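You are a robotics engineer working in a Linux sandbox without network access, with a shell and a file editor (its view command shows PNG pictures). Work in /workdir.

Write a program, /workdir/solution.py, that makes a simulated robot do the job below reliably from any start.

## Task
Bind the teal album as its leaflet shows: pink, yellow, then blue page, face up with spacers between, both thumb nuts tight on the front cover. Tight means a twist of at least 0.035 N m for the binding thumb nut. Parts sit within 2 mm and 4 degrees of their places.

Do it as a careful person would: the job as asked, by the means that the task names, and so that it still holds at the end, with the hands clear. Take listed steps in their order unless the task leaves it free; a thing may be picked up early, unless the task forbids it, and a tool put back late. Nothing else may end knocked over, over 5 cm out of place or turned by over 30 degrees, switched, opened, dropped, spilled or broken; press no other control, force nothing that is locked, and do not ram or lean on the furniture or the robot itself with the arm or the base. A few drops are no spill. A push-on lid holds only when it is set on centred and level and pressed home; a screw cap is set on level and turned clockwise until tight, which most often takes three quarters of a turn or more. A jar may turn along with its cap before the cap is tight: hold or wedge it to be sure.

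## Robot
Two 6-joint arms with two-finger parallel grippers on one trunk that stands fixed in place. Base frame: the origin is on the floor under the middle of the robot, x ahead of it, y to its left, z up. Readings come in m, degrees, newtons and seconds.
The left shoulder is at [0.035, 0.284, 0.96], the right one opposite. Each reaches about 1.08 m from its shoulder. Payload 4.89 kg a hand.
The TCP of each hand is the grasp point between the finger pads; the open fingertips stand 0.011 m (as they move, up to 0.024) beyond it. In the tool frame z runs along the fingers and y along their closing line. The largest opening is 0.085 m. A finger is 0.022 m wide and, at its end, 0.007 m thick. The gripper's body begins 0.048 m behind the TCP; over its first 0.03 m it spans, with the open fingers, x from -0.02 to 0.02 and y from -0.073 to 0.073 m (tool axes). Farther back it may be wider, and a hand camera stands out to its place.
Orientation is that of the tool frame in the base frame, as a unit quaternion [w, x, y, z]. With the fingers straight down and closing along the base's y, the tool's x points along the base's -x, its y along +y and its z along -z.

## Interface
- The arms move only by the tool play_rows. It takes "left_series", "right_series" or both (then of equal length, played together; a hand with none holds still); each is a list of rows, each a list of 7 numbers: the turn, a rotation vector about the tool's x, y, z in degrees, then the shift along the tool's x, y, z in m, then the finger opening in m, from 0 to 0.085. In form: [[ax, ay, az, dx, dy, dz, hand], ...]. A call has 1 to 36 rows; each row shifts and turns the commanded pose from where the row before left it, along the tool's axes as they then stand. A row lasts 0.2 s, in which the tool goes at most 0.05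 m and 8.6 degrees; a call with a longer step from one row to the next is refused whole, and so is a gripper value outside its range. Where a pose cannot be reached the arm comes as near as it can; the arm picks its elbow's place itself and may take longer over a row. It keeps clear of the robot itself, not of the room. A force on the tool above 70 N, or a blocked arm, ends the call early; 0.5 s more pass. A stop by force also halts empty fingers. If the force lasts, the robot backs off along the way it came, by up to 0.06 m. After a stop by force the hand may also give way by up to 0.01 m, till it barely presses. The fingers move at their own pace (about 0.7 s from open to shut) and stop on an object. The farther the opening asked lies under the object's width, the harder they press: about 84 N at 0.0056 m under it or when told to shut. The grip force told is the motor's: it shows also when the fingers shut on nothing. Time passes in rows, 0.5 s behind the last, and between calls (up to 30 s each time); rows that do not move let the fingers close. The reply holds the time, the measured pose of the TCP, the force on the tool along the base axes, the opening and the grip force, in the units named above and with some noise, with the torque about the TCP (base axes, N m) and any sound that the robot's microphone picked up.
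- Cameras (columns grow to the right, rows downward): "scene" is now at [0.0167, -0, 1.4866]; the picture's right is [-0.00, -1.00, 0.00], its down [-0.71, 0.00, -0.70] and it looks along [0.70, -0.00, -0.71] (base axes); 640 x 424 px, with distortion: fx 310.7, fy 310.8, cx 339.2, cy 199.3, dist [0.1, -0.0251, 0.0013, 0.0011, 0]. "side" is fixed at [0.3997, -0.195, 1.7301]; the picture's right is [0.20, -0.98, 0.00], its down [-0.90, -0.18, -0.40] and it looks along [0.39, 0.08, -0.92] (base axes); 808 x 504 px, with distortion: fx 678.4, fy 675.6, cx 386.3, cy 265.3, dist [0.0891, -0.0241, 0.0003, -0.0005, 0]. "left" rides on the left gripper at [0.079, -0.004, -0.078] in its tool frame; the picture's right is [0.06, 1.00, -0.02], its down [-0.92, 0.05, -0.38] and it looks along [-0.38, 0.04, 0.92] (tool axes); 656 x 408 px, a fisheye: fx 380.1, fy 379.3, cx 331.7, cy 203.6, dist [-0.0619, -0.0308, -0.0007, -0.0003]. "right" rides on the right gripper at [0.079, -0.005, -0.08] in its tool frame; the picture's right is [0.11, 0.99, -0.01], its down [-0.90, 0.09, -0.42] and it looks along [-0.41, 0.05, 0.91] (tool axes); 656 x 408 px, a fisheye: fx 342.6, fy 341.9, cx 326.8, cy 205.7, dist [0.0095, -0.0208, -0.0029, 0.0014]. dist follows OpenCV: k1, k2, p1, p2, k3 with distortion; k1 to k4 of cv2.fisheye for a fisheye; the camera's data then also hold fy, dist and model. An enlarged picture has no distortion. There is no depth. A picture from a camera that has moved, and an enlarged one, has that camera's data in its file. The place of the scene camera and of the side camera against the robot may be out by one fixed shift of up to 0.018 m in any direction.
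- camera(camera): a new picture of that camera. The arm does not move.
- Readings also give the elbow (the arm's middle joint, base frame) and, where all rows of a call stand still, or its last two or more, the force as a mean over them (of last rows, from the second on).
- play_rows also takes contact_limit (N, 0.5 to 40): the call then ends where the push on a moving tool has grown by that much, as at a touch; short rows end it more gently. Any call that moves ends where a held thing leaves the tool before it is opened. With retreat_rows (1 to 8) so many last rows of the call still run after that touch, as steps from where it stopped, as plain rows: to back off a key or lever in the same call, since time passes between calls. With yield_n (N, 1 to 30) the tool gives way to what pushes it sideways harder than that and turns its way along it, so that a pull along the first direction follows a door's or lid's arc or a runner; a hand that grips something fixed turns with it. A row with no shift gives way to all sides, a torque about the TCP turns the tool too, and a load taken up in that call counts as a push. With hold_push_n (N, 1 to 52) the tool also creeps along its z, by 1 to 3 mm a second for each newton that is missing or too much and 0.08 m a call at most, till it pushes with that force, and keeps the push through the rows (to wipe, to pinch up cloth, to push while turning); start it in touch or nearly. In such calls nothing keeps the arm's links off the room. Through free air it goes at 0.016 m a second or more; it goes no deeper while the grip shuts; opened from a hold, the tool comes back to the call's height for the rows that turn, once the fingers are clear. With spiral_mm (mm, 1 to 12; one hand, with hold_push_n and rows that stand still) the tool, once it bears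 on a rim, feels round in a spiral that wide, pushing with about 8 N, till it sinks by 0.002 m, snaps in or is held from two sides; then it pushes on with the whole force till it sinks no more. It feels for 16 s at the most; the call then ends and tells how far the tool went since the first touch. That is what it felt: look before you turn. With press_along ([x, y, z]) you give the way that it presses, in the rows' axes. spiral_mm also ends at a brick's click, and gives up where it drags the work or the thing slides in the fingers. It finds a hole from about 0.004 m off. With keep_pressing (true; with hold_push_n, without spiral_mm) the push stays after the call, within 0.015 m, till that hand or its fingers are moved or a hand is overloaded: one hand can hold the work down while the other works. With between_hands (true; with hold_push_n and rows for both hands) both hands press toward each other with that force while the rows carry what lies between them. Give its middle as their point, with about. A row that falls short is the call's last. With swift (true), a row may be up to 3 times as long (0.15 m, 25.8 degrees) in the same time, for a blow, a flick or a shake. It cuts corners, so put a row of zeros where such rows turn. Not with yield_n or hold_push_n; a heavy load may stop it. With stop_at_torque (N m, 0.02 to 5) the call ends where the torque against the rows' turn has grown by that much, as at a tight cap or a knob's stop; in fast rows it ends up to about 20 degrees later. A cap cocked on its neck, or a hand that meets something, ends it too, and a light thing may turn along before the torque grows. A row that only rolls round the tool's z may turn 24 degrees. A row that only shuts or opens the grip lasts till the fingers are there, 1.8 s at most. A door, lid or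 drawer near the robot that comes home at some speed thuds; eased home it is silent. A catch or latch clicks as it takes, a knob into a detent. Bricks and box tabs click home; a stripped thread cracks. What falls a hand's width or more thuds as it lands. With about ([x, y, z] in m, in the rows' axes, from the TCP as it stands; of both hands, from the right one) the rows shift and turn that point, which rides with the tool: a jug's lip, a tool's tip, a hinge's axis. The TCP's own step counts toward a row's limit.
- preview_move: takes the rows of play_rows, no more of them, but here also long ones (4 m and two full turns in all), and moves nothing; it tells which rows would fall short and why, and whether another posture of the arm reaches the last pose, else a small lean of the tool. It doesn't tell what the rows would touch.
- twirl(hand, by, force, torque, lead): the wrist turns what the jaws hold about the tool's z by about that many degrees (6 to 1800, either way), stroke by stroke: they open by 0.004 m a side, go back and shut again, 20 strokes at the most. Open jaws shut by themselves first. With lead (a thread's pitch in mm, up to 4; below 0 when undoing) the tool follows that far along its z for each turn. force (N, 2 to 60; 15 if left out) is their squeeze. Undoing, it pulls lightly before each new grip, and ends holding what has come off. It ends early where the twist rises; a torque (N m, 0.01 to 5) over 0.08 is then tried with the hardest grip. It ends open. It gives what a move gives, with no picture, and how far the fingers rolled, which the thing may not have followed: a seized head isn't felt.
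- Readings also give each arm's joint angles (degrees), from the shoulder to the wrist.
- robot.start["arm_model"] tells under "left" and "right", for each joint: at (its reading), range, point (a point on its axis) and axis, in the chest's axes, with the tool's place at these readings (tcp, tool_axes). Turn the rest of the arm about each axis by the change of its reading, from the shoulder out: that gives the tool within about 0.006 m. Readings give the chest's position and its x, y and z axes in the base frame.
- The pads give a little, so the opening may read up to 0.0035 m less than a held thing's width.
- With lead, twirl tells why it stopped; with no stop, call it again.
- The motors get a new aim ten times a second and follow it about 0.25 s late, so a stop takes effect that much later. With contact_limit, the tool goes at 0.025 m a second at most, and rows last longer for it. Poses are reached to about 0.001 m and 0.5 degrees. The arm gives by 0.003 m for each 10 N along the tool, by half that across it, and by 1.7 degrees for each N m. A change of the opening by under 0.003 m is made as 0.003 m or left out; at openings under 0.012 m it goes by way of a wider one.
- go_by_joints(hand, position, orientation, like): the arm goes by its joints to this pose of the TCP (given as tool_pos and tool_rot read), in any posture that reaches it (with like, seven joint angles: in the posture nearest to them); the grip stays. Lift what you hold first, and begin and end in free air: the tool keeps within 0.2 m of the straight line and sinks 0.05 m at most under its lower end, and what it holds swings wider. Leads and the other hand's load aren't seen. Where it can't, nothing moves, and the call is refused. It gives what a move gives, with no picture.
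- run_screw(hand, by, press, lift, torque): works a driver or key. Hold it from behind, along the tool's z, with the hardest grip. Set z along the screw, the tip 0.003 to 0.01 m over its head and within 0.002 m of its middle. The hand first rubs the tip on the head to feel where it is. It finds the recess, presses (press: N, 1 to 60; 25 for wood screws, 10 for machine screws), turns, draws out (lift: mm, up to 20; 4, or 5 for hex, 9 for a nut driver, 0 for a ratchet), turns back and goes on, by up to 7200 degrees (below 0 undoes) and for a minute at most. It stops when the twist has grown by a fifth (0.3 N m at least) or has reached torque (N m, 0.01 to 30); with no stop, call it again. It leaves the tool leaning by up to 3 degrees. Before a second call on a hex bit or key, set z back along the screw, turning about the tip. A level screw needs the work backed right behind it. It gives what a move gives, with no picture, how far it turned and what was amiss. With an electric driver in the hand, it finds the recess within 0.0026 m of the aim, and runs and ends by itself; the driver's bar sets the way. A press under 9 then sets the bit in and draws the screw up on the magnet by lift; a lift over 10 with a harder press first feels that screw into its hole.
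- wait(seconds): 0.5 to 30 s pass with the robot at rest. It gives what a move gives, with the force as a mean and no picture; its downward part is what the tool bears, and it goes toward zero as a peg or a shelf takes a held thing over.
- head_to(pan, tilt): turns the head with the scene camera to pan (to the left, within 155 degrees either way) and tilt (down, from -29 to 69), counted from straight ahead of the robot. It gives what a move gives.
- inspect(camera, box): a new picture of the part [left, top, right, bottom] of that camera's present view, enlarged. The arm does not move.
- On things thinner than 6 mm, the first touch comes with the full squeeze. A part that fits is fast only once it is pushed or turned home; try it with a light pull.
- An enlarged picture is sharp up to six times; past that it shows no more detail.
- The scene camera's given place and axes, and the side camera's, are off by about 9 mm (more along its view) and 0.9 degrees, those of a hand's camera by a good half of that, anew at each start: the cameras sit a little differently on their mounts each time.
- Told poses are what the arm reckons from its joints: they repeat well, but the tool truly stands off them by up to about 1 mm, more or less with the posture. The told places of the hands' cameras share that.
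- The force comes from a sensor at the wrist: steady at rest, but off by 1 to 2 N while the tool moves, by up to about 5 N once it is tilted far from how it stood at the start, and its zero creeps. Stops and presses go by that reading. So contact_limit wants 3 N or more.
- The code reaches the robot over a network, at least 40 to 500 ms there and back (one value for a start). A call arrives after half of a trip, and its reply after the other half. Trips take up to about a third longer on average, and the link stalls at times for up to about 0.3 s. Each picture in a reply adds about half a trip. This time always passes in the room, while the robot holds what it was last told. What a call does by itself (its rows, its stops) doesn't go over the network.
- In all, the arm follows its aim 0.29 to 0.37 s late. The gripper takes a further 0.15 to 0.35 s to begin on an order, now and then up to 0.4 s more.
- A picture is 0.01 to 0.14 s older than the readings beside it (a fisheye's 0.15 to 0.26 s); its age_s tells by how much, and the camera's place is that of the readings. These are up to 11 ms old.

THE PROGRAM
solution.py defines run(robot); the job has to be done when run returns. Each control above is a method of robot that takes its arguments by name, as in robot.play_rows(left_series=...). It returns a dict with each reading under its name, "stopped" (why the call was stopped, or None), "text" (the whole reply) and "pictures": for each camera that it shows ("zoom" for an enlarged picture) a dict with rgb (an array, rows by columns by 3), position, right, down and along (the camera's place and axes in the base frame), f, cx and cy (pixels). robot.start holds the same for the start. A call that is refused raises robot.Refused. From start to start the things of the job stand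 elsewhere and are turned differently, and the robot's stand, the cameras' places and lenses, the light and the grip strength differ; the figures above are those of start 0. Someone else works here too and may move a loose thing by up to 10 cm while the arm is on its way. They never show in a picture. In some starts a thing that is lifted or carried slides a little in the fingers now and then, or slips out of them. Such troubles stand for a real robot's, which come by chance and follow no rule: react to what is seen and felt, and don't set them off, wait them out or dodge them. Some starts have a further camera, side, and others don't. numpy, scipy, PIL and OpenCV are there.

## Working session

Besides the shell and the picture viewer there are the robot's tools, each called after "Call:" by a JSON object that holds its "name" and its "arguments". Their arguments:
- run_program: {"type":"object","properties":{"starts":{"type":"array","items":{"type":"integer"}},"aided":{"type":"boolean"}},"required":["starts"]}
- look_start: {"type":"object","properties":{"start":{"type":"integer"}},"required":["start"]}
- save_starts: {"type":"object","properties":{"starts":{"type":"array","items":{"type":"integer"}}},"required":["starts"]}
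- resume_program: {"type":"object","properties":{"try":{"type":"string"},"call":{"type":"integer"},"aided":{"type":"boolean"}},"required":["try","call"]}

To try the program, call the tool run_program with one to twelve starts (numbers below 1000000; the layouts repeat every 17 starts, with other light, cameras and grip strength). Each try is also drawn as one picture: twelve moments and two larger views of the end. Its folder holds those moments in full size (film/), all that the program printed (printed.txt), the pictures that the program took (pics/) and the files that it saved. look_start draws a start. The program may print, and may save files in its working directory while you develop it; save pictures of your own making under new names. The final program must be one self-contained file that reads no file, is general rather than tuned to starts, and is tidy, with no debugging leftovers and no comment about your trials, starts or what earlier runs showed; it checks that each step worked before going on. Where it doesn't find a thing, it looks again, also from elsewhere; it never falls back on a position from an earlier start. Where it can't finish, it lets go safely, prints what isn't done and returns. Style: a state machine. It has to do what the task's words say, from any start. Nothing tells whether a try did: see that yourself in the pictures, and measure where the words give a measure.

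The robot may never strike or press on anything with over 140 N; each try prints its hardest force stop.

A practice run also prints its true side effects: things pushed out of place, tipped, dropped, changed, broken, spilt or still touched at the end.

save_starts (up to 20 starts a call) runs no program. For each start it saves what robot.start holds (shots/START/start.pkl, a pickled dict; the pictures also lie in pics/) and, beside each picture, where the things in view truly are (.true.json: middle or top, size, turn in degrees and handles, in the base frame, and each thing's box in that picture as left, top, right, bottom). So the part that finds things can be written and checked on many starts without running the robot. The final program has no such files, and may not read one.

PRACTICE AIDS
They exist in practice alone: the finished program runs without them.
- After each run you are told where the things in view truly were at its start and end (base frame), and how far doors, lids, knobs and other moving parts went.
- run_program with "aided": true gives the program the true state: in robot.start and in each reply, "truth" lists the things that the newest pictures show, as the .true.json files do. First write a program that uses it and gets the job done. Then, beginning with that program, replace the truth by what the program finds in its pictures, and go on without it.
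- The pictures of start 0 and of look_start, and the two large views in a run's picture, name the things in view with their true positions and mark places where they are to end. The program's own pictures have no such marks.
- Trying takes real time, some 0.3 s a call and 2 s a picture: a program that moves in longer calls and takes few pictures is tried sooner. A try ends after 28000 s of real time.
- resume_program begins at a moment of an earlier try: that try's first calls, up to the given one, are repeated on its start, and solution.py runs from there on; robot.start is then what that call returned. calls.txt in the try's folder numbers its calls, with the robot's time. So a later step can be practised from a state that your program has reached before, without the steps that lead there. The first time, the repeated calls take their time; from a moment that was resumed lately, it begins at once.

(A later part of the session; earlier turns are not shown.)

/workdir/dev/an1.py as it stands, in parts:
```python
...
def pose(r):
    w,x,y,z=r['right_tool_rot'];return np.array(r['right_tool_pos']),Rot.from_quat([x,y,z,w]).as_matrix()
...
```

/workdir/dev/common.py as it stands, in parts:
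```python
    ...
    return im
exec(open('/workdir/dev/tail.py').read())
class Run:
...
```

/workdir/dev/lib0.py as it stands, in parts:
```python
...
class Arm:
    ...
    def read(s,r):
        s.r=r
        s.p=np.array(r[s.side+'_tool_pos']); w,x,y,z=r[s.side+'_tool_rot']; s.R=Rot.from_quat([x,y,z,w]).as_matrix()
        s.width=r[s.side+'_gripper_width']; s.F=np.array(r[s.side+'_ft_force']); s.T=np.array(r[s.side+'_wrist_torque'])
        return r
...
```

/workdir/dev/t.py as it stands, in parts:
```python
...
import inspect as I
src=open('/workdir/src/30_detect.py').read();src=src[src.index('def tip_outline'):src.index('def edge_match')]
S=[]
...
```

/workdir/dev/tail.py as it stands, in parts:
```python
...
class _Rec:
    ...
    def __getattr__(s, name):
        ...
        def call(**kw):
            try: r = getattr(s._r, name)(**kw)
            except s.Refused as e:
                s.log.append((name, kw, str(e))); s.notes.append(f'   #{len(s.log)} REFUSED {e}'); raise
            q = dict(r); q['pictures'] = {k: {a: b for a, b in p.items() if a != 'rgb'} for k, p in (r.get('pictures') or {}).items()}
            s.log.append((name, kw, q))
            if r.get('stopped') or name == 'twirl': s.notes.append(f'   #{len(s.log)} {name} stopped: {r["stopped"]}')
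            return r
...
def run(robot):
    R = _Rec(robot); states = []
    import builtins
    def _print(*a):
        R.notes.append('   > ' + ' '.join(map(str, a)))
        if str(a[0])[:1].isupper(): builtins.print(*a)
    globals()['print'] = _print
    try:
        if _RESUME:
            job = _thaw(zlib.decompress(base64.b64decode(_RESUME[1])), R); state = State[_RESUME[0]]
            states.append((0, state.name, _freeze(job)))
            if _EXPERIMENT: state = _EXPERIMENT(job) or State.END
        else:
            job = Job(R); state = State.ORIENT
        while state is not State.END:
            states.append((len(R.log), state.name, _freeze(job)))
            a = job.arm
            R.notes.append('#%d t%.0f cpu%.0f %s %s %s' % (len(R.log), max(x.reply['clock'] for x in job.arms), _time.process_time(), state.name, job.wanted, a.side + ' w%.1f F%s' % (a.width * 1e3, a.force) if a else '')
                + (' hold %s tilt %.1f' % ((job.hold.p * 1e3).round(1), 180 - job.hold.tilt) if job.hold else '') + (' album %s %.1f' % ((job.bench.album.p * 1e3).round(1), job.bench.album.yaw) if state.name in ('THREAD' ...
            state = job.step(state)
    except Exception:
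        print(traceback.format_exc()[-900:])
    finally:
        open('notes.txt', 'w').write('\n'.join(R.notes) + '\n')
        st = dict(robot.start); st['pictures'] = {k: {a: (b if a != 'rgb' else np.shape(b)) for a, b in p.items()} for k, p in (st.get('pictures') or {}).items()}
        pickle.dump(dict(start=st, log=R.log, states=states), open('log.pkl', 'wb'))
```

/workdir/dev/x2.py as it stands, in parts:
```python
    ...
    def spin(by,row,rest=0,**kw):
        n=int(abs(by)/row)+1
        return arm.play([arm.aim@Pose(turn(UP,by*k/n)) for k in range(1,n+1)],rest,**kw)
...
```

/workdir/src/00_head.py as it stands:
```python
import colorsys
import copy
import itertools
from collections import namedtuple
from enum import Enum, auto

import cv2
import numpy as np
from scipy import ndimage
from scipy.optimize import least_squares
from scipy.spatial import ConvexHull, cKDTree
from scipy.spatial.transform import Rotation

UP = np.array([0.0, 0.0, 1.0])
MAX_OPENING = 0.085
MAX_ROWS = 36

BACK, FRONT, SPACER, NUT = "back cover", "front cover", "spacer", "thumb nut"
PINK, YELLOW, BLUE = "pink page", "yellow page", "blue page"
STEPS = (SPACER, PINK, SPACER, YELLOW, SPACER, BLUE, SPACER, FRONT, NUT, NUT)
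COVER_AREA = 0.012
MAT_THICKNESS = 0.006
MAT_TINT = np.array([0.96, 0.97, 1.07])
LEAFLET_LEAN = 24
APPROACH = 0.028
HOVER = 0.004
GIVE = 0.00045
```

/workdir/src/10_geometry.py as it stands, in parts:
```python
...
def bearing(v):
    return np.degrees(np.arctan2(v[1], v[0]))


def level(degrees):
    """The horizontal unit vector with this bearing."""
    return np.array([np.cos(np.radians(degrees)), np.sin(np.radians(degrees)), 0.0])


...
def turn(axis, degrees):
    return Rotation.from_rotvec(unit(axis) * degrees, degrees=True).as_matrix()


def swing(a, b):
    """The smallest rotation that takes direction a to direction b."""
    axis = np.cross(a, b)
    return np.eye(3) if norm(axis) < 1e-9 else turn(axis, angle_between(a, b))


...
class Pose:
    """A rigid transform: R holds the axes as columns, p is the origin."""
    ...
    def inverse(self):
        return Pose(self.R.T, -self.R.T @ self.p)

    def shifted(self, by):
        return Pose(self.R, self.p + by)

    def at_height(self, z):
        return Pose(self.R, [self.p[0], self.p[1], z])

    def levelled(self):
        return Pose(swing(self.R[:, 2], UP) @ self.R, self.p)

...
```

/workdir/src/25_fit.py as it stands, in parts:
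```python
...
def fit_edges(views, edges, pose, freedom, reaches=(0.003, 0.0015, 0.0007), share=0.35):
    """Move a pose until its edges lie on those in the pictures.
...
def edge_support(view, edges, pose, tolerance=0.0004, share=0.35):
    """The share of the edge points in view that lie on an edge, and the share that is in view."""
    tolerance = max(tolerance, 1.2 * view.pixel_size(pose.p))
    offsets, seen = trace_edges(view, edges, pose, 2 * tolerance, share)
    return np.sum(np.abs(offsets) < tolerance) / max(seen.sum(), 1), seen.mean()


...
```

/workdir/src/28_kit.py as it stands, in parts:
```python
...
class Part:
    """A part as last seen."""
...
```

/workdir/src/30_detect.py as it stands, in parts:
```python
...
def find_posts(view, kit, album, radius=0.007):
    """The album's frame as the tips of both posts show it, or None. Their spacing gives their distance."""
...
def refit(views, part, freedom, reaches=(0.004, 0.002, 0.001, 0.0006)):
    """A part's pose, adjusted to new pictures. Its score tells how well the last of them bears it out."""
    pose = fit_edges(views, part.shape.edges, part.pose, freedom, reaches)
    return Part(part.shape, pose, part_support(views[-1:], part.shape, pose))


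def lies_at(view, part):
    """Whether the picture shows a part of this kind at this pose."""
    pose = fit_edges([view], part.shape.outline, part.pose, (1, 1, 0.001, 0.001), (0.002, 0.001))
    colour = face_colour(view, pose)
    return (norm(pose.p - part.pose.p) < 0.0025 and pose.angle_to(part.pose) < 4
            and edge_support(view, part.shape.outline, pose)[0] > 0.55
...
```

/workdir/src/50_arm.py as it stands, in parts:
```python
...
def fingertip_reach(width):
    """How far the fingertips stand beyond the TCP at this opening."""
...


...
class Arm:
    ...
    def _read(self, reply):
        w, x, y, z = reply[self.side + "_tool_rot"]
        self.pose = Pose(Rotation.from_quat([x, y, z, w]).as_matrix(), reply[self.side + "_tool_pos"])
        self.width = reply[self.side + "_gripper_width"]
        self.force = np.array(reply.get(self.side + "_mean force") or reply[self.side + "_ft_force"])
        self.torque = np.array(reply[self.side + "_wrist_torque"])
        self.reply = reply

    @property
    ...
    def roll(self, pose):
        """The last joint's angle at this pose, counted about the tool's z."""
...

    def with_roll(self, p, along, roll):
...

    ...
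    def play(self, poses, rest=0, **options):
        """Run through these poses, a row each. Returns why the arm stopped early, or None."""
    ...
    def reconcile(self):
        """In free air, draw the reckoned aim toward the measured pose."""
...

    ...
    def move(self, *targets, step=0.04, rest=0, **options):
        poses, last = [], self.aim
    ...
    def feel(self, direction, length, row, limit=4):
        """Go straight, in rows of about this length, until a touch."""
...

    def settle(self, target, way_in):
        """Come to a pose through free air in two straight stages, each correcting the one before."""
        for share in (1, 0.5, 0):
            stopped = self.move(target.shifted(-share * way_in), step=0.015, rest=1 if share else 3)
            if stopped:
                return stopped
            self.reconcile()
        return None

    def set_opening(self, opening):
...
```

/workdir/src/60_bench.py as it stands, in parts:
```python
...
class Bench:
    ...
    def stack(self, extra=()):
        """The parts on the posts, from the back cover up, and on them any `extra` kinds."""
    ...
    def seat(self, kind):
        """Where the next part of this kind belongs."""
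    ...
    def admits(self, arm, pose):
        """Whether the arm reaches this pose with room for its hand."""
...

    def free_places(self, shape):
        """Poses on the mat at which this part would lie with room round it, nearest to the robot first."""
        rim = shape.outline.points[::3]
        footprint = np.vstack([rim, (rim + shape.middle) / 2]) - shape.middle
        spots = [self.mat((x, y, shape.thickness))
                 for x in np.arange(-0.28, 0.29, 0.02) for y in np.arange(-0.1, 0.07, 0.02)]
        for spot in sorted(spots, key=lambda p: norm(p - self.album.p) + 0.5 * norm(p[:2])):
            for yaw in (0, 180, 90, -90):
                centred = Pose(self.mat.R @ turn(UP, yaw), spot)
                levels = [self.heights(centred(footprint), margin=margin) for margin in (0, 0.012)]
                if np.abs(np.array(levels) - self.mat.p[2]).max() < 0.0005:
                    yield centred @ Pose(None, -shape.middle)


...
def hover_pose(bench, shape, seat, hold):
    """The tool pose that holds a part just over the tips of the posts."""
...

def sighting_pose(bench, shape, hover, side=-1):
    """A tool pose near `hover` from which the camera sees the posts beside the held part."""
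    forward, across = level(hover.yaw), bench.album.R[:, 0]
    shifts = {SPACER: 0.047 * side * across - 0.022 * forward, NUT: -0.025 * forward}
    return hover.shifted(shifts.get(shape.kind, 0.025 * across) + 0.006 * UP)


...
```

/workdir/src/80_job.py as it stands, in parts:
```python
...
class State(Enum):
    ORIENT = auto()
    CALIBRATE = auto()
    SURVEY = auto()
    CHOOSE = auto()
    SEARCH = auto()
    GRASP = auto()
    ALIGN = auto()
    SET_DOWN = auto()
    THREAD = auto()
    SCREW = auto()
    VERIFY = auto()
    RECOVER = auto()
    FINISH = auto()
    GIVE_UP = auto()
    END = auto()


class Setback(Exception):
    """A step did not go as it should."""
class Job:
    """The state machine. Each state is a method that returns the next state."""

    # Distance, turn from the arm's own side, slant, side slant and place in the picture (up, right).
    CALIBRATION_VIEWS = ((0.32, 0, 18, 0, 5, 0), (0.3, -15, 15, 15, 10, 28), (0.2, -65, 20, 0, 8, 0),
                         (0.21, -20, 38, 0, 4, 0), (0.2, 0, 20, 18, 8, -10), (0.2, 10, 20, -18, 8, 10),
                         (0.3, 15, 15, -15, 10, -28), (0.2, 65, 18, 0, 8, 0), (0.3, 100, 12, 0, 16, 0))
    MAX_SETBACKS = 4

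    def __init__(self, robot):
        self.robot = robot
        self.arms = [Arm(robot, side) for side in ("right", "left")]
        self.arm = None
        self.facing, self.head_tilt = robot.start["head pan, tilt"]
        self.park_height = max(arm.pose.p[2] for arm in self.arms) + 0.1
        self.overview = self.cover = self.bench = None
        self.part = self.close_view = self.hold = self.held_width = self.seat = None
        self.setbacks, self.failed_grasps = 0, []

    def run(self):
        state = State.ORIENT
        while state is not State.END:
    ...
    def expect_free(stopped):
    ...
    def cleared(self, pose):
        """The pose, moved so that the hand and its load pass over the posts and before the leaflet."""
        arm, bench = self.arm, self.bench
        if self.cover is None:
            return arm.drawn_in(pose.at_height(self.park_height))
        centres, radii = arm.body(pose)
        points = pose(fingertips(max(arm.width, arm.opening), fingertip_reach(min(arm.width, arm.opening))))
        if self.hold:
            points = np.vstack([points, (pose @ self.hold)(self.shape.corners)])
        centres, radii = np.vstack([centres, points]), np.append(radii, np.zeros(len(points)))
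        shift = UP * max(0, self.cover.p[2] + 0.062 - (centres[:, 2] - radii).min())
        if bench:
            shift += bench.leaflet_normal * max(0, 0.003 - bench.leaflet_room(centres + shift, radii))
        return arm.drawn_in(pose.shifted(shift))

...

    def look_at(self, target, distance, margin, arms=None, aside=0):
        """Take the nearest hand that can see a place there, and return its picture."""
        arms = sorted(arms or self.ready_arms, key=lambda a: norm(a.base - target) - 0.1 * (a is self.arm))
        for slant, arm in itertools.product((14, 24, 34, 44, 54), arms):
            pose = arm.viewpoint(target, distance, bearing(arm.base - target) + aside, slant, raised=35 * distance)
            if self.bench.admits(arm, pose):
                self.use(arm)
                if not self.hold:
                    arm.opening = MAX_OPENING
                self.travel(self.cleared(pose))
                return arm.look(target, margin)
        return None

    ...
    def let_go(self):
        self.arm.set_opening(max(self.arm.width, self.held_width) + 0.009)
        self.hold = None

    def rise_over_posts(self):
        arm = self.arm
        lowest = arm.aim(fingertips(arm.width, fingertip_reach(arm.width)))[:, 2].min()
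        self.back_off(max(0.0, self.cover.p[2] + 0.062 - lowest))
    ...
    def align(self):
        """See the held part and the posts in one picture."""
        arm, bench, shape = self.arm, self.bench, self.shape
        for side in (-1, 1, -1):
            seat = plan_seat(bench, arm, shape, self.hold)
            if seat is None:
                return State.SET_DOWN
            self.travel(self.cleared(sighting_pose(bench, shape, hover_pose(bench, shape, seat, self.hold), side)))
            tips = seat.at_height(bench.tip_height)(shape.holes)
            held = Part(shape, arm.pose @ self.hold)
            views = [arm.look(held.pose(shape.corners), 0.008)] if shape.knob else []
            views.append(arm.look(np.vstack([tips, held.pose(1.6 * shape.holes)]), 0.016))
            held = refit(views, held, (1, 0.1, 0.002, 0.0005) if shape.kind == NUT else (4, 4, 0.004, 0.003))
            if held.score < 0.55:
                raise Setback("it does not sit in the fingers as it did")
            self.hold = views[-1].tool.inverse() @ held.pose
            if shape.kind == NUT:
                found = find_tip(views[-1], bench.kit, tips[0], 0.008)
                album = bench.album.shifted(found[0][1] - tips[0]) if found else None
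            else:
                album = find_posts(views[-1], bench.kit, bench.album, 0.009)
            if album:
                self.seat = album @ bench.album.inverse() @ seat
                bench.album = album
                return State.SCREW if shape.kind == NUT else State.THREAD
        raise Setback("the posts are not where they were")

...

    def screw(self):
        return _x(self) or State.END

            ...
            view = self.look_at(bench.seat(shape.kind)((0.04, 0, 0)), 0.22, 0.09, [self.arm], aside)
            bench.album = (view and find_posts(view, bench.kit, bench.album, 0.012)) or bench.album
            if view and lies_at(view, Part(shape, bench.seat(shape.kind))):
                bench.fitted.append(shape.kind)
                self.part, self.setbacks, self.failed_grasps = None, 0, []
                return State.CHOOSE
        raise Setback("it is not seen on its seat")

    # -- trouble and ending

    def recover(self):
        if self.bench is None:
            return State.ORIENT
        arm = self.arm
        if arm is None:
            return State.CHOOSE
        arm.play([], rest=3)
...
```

```bash
cd /workdir
python3 - <<'E'
f='src/00_head.py';s=open(f).read()
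s=s.replace("GIVE = 0.00045\n","GIVE = 0.00045\nSEATING_TWIST = 0.03\nPROOF_TWIST = 0.05\n");open(f,'w').write(s)

f='src/50_arm.py';s=open(f).read()
s=s.replace('''    def settle(self''','''    def spin(self, roll, row, pivot=None, **options):
        """Turn the hand to this roll about the tool's z, or about a line beside it through `pivot`."""
        axis = self.aim if pivot is None else Pose(self.aim.R, pivot)
        by = roll - self.roll(self.aim)
        angles = np.linspace(0, by, int(abs(by) / row) + 2)[1:]
        return self.play([axis @ Pose(turn(UP, a)) @ axis.inverse() @ self.aim for a in angles], **options)

    def pressing(self, force):
        """The shift of the aim that makes a propped hand press straight down; the arm splays as it gives."""
        return (0.0005 + force * GIVE) * (0.17 * level(bearing(self.base - self.aim.p)) - UP)

    def settle(self''')
s=s.replace('''        self.torque = np.array(reply[self.side + "_wrist_torque"])
''','''        self.torque = np.array(reply[self.side + "_wrist_torque"])
        self.squeeze = reply[self.side + "_grip_force"]
''')
open(f,'w').write(s)

f='src/30_detect.py';s=open(f).read()
s+='''

def nut_gap(view, shape, seat):
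    """How far a nut on the post stands above this seat, or None if there is none. Wants a slanting view."""
    guesses = [Part(shape, seat.shifted(UP * gap)) for gap in np.arange(0, 0.009, 0.002)]
    nut = max((refit([view], guess, (0.1, 0.1, 0.001, 0.002), (0.002, 0.001, 0.0005)) for guess in guesses),
              key=lambda part: part.score)
    sight = nut.pose.p - view.pose.p
    on_post = view.pose.p + sight * ((seat.p - view.pose.p)[:2] @ sight[:2]) / (sight[:2] @ sight[:2])
    return on_post[2] - seat.p[2] if nut.score > 0.7 else None
'''
open(f,'w').write(s)

f='src/60_bench.py';s=open(f).read()
s=s.replace('''    def free_places(self''','''    def roll_range(self, arm, pose):
        """How far the hand can roll either way from this pose."""
        ends = []
        for way in (-1, 1):
            rolls = np.linspace(arm.roll(pose), way * 150, 20)
            free = [self.admits(arm, arm.with_roll(pose.p, pose.R[:, 2], roll)) for roll in rolls[1:]]
            ends.append(rolls[(free + [False]).index(False)])
        return ends

    def free_places(self''')
s=s.replace('''def sighting_pose(''','''def turning_height(shape, seat):
    """The height of the TCP at which the fingers turn a nut and stay clear of the cover."""
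    return seat.p[2] - shape.thickness + 0.004 + fingertip_reach(0)


def sighting_pose(''')
open(f,'w').write(s)

f='src/80_job.py';s=open(f).read()
s=s.replace("    SCREW = auto()\n","    MOUNT = auto()\n    SCREW = auto()\n    TIGHTEN = auto()\n")
s=s.replace("return State.SCREW if shape.kind == NUT else State.THREAD","return State.MOUNT if shape.kind == NUT else State.THREAD")
s=s.replace("        self.setbacks, self.failed_grasps = 0, []\n","        self.setbacks, self.failed_grasps = 0, []\n        self.press = self.strokes = 0\n        self.tight = False\n")
old=s[s.index("    def screw(self"):s.index("    # -- trouble")]
new='''    def mount(self):
        """Set the nut on its post and feel that the tip has entered it."""
        arm, bench, shape = self.arm, self.bench, self.shape
        self.hold = Pose(swing(self.hold.R[:, 2], -UP) @ self.hold.R, self.hold.p)
        self.expect_free(arm.settle(hover_pose(bench, shape, self.seat, self.hold), -0.006 * UP))
        arm.feel(-UP, HOVER + 0.007, 0.0008, limit=3)
        print('mount', round(1e3*((arm.pose @ self.hold).p[2] - shape.thickness - bench.tip_height),1))
        if (arm.pose @ self.hold).p[2] - shape.thickness > bench.tip_height - 0.002:
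            raise Setback("it did not go over the tip")
        self.press, self.strokes = min(12, 0.28 * arm.squeeze), 0
        return State.SCREW

    def twist(self, roll, row, torque):
        """Turn the nut clockwise, pressing on it so that the album stays put, and take a fresh hold.

        Returns whether the twist grew by `torque`."""
        arm = self.arm
        hold, self.hold = self.hold or Pose(), None
        height = turning_height(self.shape, self.seat)
        if arm.opening:
            arm.set_opening(0)
        if abs(arm.width - self.held_width) > 0.002:
            raise Setback("the fingers did not close on it")
        push = arm.pressing(self.press)
        self.expect_free(arm.move(arm.aim.shifted(push), rest=2))
        z0, f0 = arm.pose.p[2], arm.force
        stopped = arm.spin(roll, row, arm.aim(hold.p), stop_at_torque=torque)
        print('twist', torque, 'roll %.0f' % arm.roll(arm.pose), 'z %.1f sunk %.1f' % ((z0 - height) * 1e3, (z0 - arm.pose.p[2]) * 1e3), f0, arm.force, arm.torque[2], arm.squeeze)
        slid = arm.pose.p[2] < height - 0.0028
        if not stopped:
            self.expect_free(arm.move(arm.aim.shifted(-0.9 * push)))
        over_nut = Pose(arm.aim.R, arm.pose(hold.p)).at_height(height)
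        self.let_go()
        self.expect_free(arm.move(over_nut) or arm.spin(self.bench.roll_range(arm, over_nut)[0], 23))
        arm.reconcile()
        if slid:
            self.press *= 0.7
        return "torque" in (stopped or "") and not slid

    def screw(self):
        """Run the nut down by one stroke."""
        self.strokes += 1
        if self.strokes > 18:
            raise Setback("it does not come tight")
        end = self.bench.roll_range(self.arm, self.arm.aim)[1]
        return State.TIGHTEN if self.twist(end, 8.4, SEATING_TWIST) else State.SCREW

    def tighten(self):
        """Prove the twist with a short, slow turn."""
        self.tight = self.twist(self.arm.roll(self.arm.aim) + 12, 0.8, PROOF_TWIST)
        if not self.tight:
            return State.SCREW
        self.rise_over_posts()
        return State.VERIFY

    def locate_album(self, view):
        """Follow small moves of the album by its posts or, once it is on, by the front cover."""
        bench = self.bench
        if FRONT in bench.fitted:
            top = bench.stack()[-1]
            seen = fit_edges([view], top.shape.outline, top.pose, (0.01, 6, 0.005, 1e-5), (0.009, 0.005, 0.002, 0.001))
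            found = edge_support(view, top.shape.outline, seen)[0] > 0.6 and seen.levelled().at_height(bench.album.p[2])
        else:
            found = find_posts(view, bench.kit, bench.album, 0.012)
        bench.album = found or bench.album
        return bool(found)

    def verify(self):
        """See that the part sits in its place on the stack."""
        bench, shape = self.bench, self.shape
        for aside in (0, 45, -45):
            view = self.look_at(bench.stack([shape.kind])[-1].pose((0.04, 0, 0)), 0.22, 0.09, [self.arm], aside,
                                slant=34 if shape.kind == NUT else 14)
            if not (view and self.locate_album(view)):
                continue
            if shape.kind == NUT:
                gap = nut_gap(view, shape, bench.seat(NUT))
                print('gap', gap)
                done = gap is not None and gap < 0.0018 and self.tight
            else:
                done = lies_at(view, Part(shape, bench.seat(shape.kind)))
            if done:
                bench.fitted.append(shape.kind)
                self.part, self.setbacks, self.failed_grasps, self.tight = None, 0, [], False
                return State.CHOOSE
        raise Setback("it is not seen on its seat")

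'''
s=s.replace(old,new)
s=s.replace("def look_at(self, target, distance, margin, arms=None, aside=0):","def look_at(self, target, distance, margin, arms=None, aside=0, slant=14):").replace("for slant, arm in itertools.product((14, 24, 34, 44, 54), arms):","for lean, arm in itertools.product(range(slant, 55, 10), arms):").replace("+ aside, slant, raised=35 * distance)","+ aside, lean, raised=35 * distance)")
s=s.replace("self.cover.p[2] + 0.062","self.cover.p[2] + PASSING_HEIGHT").replace("MAX_SETBACKS = 4","MAX_SETBACKS = 6")
s=s.replace('''            self.hold = None
        self.rise_over_posts()
''','''            self.hold = None
        if not self.hold and not arm.opening:
            self.let_go()
        self.rise_over_posts()
''')
open(f,'w').write(s)
f='src/00_head.py';s=open(f).read()
s=s.replace("HOVER = 0.004\n","HOVER = 0.004\nPASSING_HEIGHT = 0.064\n");open(f,'w').write(s)
E
python3 - <<'E'
f='/workdir/dev/tail.py';s=open(f).read()
s=s.replace("""s.notes.append(f'   #{len(s.log)} {name} stopped: {r["stopped"]}')""","""s.notes.append(f'   #{len(s.log)} {r["stopped"]}'[:110])
            for l in r['text'].split('\\n'):
                if 'sound' in l or 'heard' in l: s.notes.append(f'   #{len(s.log)} {l}')""").replace("('THREAD', 'SCREW', 'SURVEY')","('THREAD', 'MOUNT', 'SURVEY', 'FINISH')")
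open(f,'w').write(s)
E
cat > dev/x3.py <<'E'
def _x(job):
    job.tight=False; job.arm.squeeze=0
    return State.ALIGN
_EXPERIMENT=_x
E
dev/build.sh resume 015_start14 288 dev/x3.py
```

```text
  1835  10348 126029 solution.py
```

Call:
{"name": "resume_program", "arguments": {"try": "015_start14", "call": 288}}

```text
start 14: the program ran to its end; ended at 1271 s after 248 calls; force stops 0; side effects: none; picture: runs/019_start14/film.png
truly, at the start (base frame, m): spacer strip middle [0.356, 0.049, 0.744], turned -163.0 degrees; pink album page middle [0.845, -0.225, 0.747], turned -46.0 degrees; spacer strip middle [0.503, 0.097, 0.746], turned 126.0 degrees; yellow album page middle [0.514, -0.041, 0.747], turned -49.0 degrees; spacer strip middle [0.835, -0.389, 0.746], turned -114.0 degrees; blue album page middle [0.612, 0.044, 0.747], turned -52.0 degrees; spacer strip middle [0.953, -0.296, 0.746], turned 29.0 degrees; album front cover middle [0.745, -0.289, 0.748], turned -46.0 degrees; binding thumb nut middle [0.593, -0.177, 0.748], turned -104.0 degrees; binding thumb nut middle [0.632, -0.21, 0.748], turned 171.0 degrees; album parts board middle [0.68, -0.133, 0.739], turned -49.0 degrees
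truly, at the end (base frame, m): spacer strip middle [0.662, -0.079, 0.749], turned -48.0 degrees; pink album page middle [0.698, -0.119, 0.758], turned -48.0 degrees; spacer strip middle [0.662, -0.079, 0.759], turned 132.0 degrees; yellow album page middle [0.698, -0.119, 0.768], turned -48.0 degrees; spacer strip middle [0.662, -0.08, 0.779], turned -47.0 degrees; blue album page middle [0.698, -0.119, 0.778], turned -48.0 degrees; spacer strip middle [0.662, -0.08, 0.769], turned 133.0 degrees; album front cover middle [0.7, -0.121, 0.788], turned -48.0 degrees; binding thumb nut middle [0.642, -0.099, 0.792], turned -113.0 degrees; binding thumb nut middle [0.683, -0.061, 0.792], turned 174.0 degrees; yellow t-shirt middle [0.399, 0.723, 0.739], its own corners (two of the hem, then the upper outer ends) [[0.343, 0.474, 0.738], [0.146, 0.702, 0.739], [0.325, 0.963, 0.74], [0.627, 0.615, 0.74]], the middle of its top edge [0.535, 0.841, 0.738], 100% lying open
The album is bound and both thumb nuts are tight.
```

```bash
cd /workdir && grep -v SCREW runs/019_start14/notes.txt
```

```text
#0 t652 cpu1 ALIGN thumb nut right w15.7 F[ 0.38 -0.14 -0.69] hold [ 0.1  0.1 15.5] tilt 0.3
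#2 t655 cpu1 MOUNT thumb nut right w15.7 F[-0.18 -0.37 -0.97] hold [ 0.1  0.1 15.4] tilt 0.4 album [661.7 -77.2 745.8] -48.0
   #6 stopped in row 12 (right hand): the force on the tool changed by as much as was asked; the commanded pos
   > mount -3.1
   > twist 0.03 roll 150 z 4.2 sunk 0.2 [-2.09 -0.23 10.7 ] [ 0.4 -1.5  9.7] 0.02 96.0
   > twist 0.03 roll 150 z -0.2 sunk 0.5 [-2.11 -1.95 10.55] [0.4 0.8 9.6] 0.02 96.0
   #22 stopped in row 3 (right hand): the torque grew by the amount asked; the commanded pose is now the measu
   > twist 0.03 roll -144 z -0.1 sunk -0.2 [-0.03 -1.28 10.82] [-0.1 -0.1 -0.4] 0.02 95.6
#25 t709 cpu1 TIGHTEN thumb nut right w25.3 F[ 0.4 -0.1 -0.2]
   > twist 0.05 roll -139 z -0.0 sunk 0.1 [ 0.27  0.45 11.02] [-0.5  0.8 11.3] 0.01 95.6
   #35 stopped in row 32 (right hand): the torque grew by the amount asked; the commanded pose is now the meas
   > twist 0.03 roll 100 z -0.0 sunk 0.7 [-0.16  1.12  9.98] [0.5 0.5 0.6] 0.01 95.7
#38 t743 cpu2 TIGHTEN thumb nut right w25.3 F[ 0.3 -0.2 -0.5]
   > twist 0.05 roll -139 z -0.8 sunk 0.0 [0.33 0.57 8.38] [ 0.8 -1.1  8.6] 0.02 95.1
   > twist 0.03 roll 149 z -0.4 sunk 0.6 [ 0.09 -0.07  9.76] [ 1.2 -1.2  8.9] 0.01 95.9
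   > twist 0.03 roll 150 z 0.1 sunk 0.6 [0.08 0.96 9.77] [1.4 1.9 8.4] 0.02 95.7
   > twist 0.03 roll 150 z -0.3 sunk 0.7 [0.53 0.96 8.62] [1.  1.5 8.4] 0.01 95.7
   > twist 0.03 roll 150 z -0.2 sunk 0.7 [-0.67 -1.26 10.7 ] [1.2 0.7 9.6] 0.0 95.6
   > twist 0.03 roll 150 z -0.0 sunk 0.9 [-0.41 -1.4   9.76] [ 0.3 -1.2  9.7] 0.02 95.4
   #83 stopped in row 11 (right hand): the torque grew by the amount asked; the commanded pose is now the meas
   > twist 0.03 roll -73 z 0.2 sunk 0.0 [-0.23 -1.38  9.79] [1.1 0.3 1. ] 0.01 95.5
#86 t877 cpu2 TIGHTEN thumb nut right w25.3 F[ 1.   0.1 -0.5]
   > twist 0.05 roll -138 z -0.6 sunk 0.0 [ 0.65  1.19 10.43] [ 0.2 -0.2 11.4] 0.01 95.5
   #96 stopped in row 26 (right hand): the torque grew by the amount asked; the commanded pose is now the meas
   > twist 0.03 roll 53 z -0.6 sunk 0.4 [0.87 0.76 9.16] [0.5 0.6 0.4] 0.0 95.8
#99 t909 cpu2 TIGHTEN thumb nut right w25.3 F[ 0.4 -0.7 -1.4]
   #102 stopped in row 14 (right hand): the torque grew by the amount asked; the commanded pose is now the mea
   > twist 0.05 roll -142 z 0.1 sunk -0.1 [0.44 0.48 9.54] [ 0.  -0.4 -0.5] -0.01 95.6
#106 t923 cpu2 VERIFY thumb nut right w25.0 F[-0.1 -0.2 -0.9]
   > gap 0.0008682986550571092
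#108 t930 cpu2 CHOOSE thumb nut right w85.1 F[-1.06 -0.95 -0.47]
#108 t930 cpu2 SEARCH thumb nut right w85.1 F[-1.06 -0.95 -0.47]
#110 t933 cpu3 CHOOSE thumb nut right w85.1 F[-0.34 -0.7  -1.34]
#112 t936 cpu3 GRASP thumb nut right w85.1 F[ 0.31 -0.31 -0.84]
#120 t951 cpu4 ALIGN thumb nut right w15.4 F[ 1.   0.2 -1.5] hold [ 0.1  0.1 15.5] tilt 0.3
#122 t953 cpu4 MOUNT thumb nut right w15.4 F[ 0.33 -0.64 -1.03] hold [ 0.1  0.1 15.8] tilt 0.3 album [661.2 -78.7 745.8] -48.1
   #126 stopped in row 10 (right hand): the force on the tool changed by as much as was asked; the commanded p
   > mount -2.6
   > twist 0.03 roll 150 z 5.1 sunk 0.6 [-0.05  0.29 11.33] [ 0.8 -0.8 10.1] 0.03 96.0
   > twist 0.03 roll 150 z -0.4 sunk 0.6 [ 0.24  0.67 10.78] [1.  0.9 8.9] 0.02 95.4
   #142 stopped in row 15 (right hand): the torque grew by the amount asked; the commanded pose is now the mea
   > twist 0.03 roll -42 z -0.0 sunk 0.1 [ 0.49  0.59 10.7 ] [ 0.7 -0.2  1.4] 0.02 95.1
#145 t1014 cpu4 TIGHTEN thumb nut right w24.0 F[ 0.4  0.1 -0.5]
   > twist 0.05 roll -138 z -0.2 sunk 0.1 [-0.42  0.64 10.83] [ 0.2 -0.7 11.2] 0.01 96.2
   > twist 0.03 roll 150 z -0.0 sunk 1.0 [ 0.23 -0.34 11.06] [ 0.4 -1.6 10.5] 0.02 95.3
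   #162 stopped in row 20 (right hand): the torque grew by the amount asked; the commanded pose is now the mea
   > twist 0.03 roll 5 z -0.9 sunk 0.2 [ 0.03 -1.62  8.51] [ 1.4 -0.2  0.8] 0.01 95.1
#165 t1068 cpu5 TIGHTEN thumb nut right w24.0 F[ 0.7 -0.2 -0.5]
   > twist 0.05 roll -139 z -0.1 sunk 0.0 [-0.11 -1.58 11.17] [-0.1  0.3 11.6] 0.02 95.3
   #175 stopped in row 6 (right hand): the torque grew by the amount asked; the commanded pose is now the meas
   > twist 0.03 roll -112 z -0.2 sunk -0.1 [-0.71  0.36 11.13] [ 0.8 -0.2 -0.1] 0.01 95.8
#178 t1091 cpu5 TIGHTEN thumb nut right w25.3 F[ 0.  -0.1 -0.9]
   > twist 0.05 roll -138 z -0.2 sunk 0.1 [-0.37  0.72 10.95] [ 0.2 -1.1 11.6] 0.02 95.8
   > twist 0.03 roll 150 z -0.1 sunk 0.8 [ 0.32  1.19 10.44] [ 0.2 -0.2  8.8] 0.02 95.5
   > twist 0.03 roll 150 z -0.1 sunk 0.8 [-0.71  1.3  10.14] [ 0.9 -1.3  9.9] 0.01 96.5
   #202 stopped in row 14 (right hand): the torque grew by the amount asked; the commanded pose is now the mea
   > twist 0.03 roll -48 z -0.1 sunk 0.2 [-0.52 -2.   10.86] [ 0.6 -0.5  0. ] 0.03 95.6
#205 t1162 cpu5 TIGHTEN thumb nut right w25.3 F[ 0.6  0.1 -0.8]
   > twist 0.05 roll -139 z -0.3 sunk 0.0 [ 0.5   1.12 10.72] [ 0.2 -1.3 11.8] 0.02 95.7
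   > twist 0.03 roll 150 z -0.1 sunk 0.8 [ 0.16  0.55 10.26] [0.7 0.6 9.5] 0.03 95.9
   #222 stopped in row 36 (right hand): the torque grew by the amount asked; the commanded pose is now the mea
   > twist 0.03 roll 127 z -0.3 sunk 0.2 [ 0.24 -0.84 10.52] [ 0.7 -0.5  0.1] 0.02 95.8
#225 t1220 cpu5 TIGHTEN thumb nut right w24.0 F[ 1.2  0.2 -1. ]
   > twist 0.05 roll -139 z -0.4 sunk 0.0 [ 0.17 -1.39 11.1 ] [ 0.1 -1.1 11.1] 0.02 95.9
   #235 stopped in row 16 (right hand): the torque grew by the amount asked; the commanded pose is now the mea
   > twist 0.03 roll -24 z -0.3 sunk 0.2 [ 0.57  0.93 11.03] [0.1 0.  1.1] 0.01 95.7
#238 t1248 cpu6 TIGHTEN thumb nut right w25.3 F[ 0.3  0.2 -0.9]
   #241 stopped in row 5 (right hand): the torque grew by the amount asked; the commanded pose is now the meas
   > twist 0.05 roll -148 z -0.5 sunk -0.1 [ 0.26  1.27 10.59] [1.3 0.3 0.7] 0.06 95.6
#245 t1258 cpu6 VERIFY thumb nut right w25.3 F[-0.6 -0.3 -1.5]
   > gap 0.0006669151423960296
#247 t1265 cpu6 CHOOSE thumb nut right w85.1 F[-0.65 -1.17 -1.06]
#247 t1265 cpu6 FINISH thumb nut right w85.1 F[-0.65 -1.17 -1.06] album [661.2 -79.7 745.8] -47.7
   > The album is bound and both thumb nuts are tight.
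```

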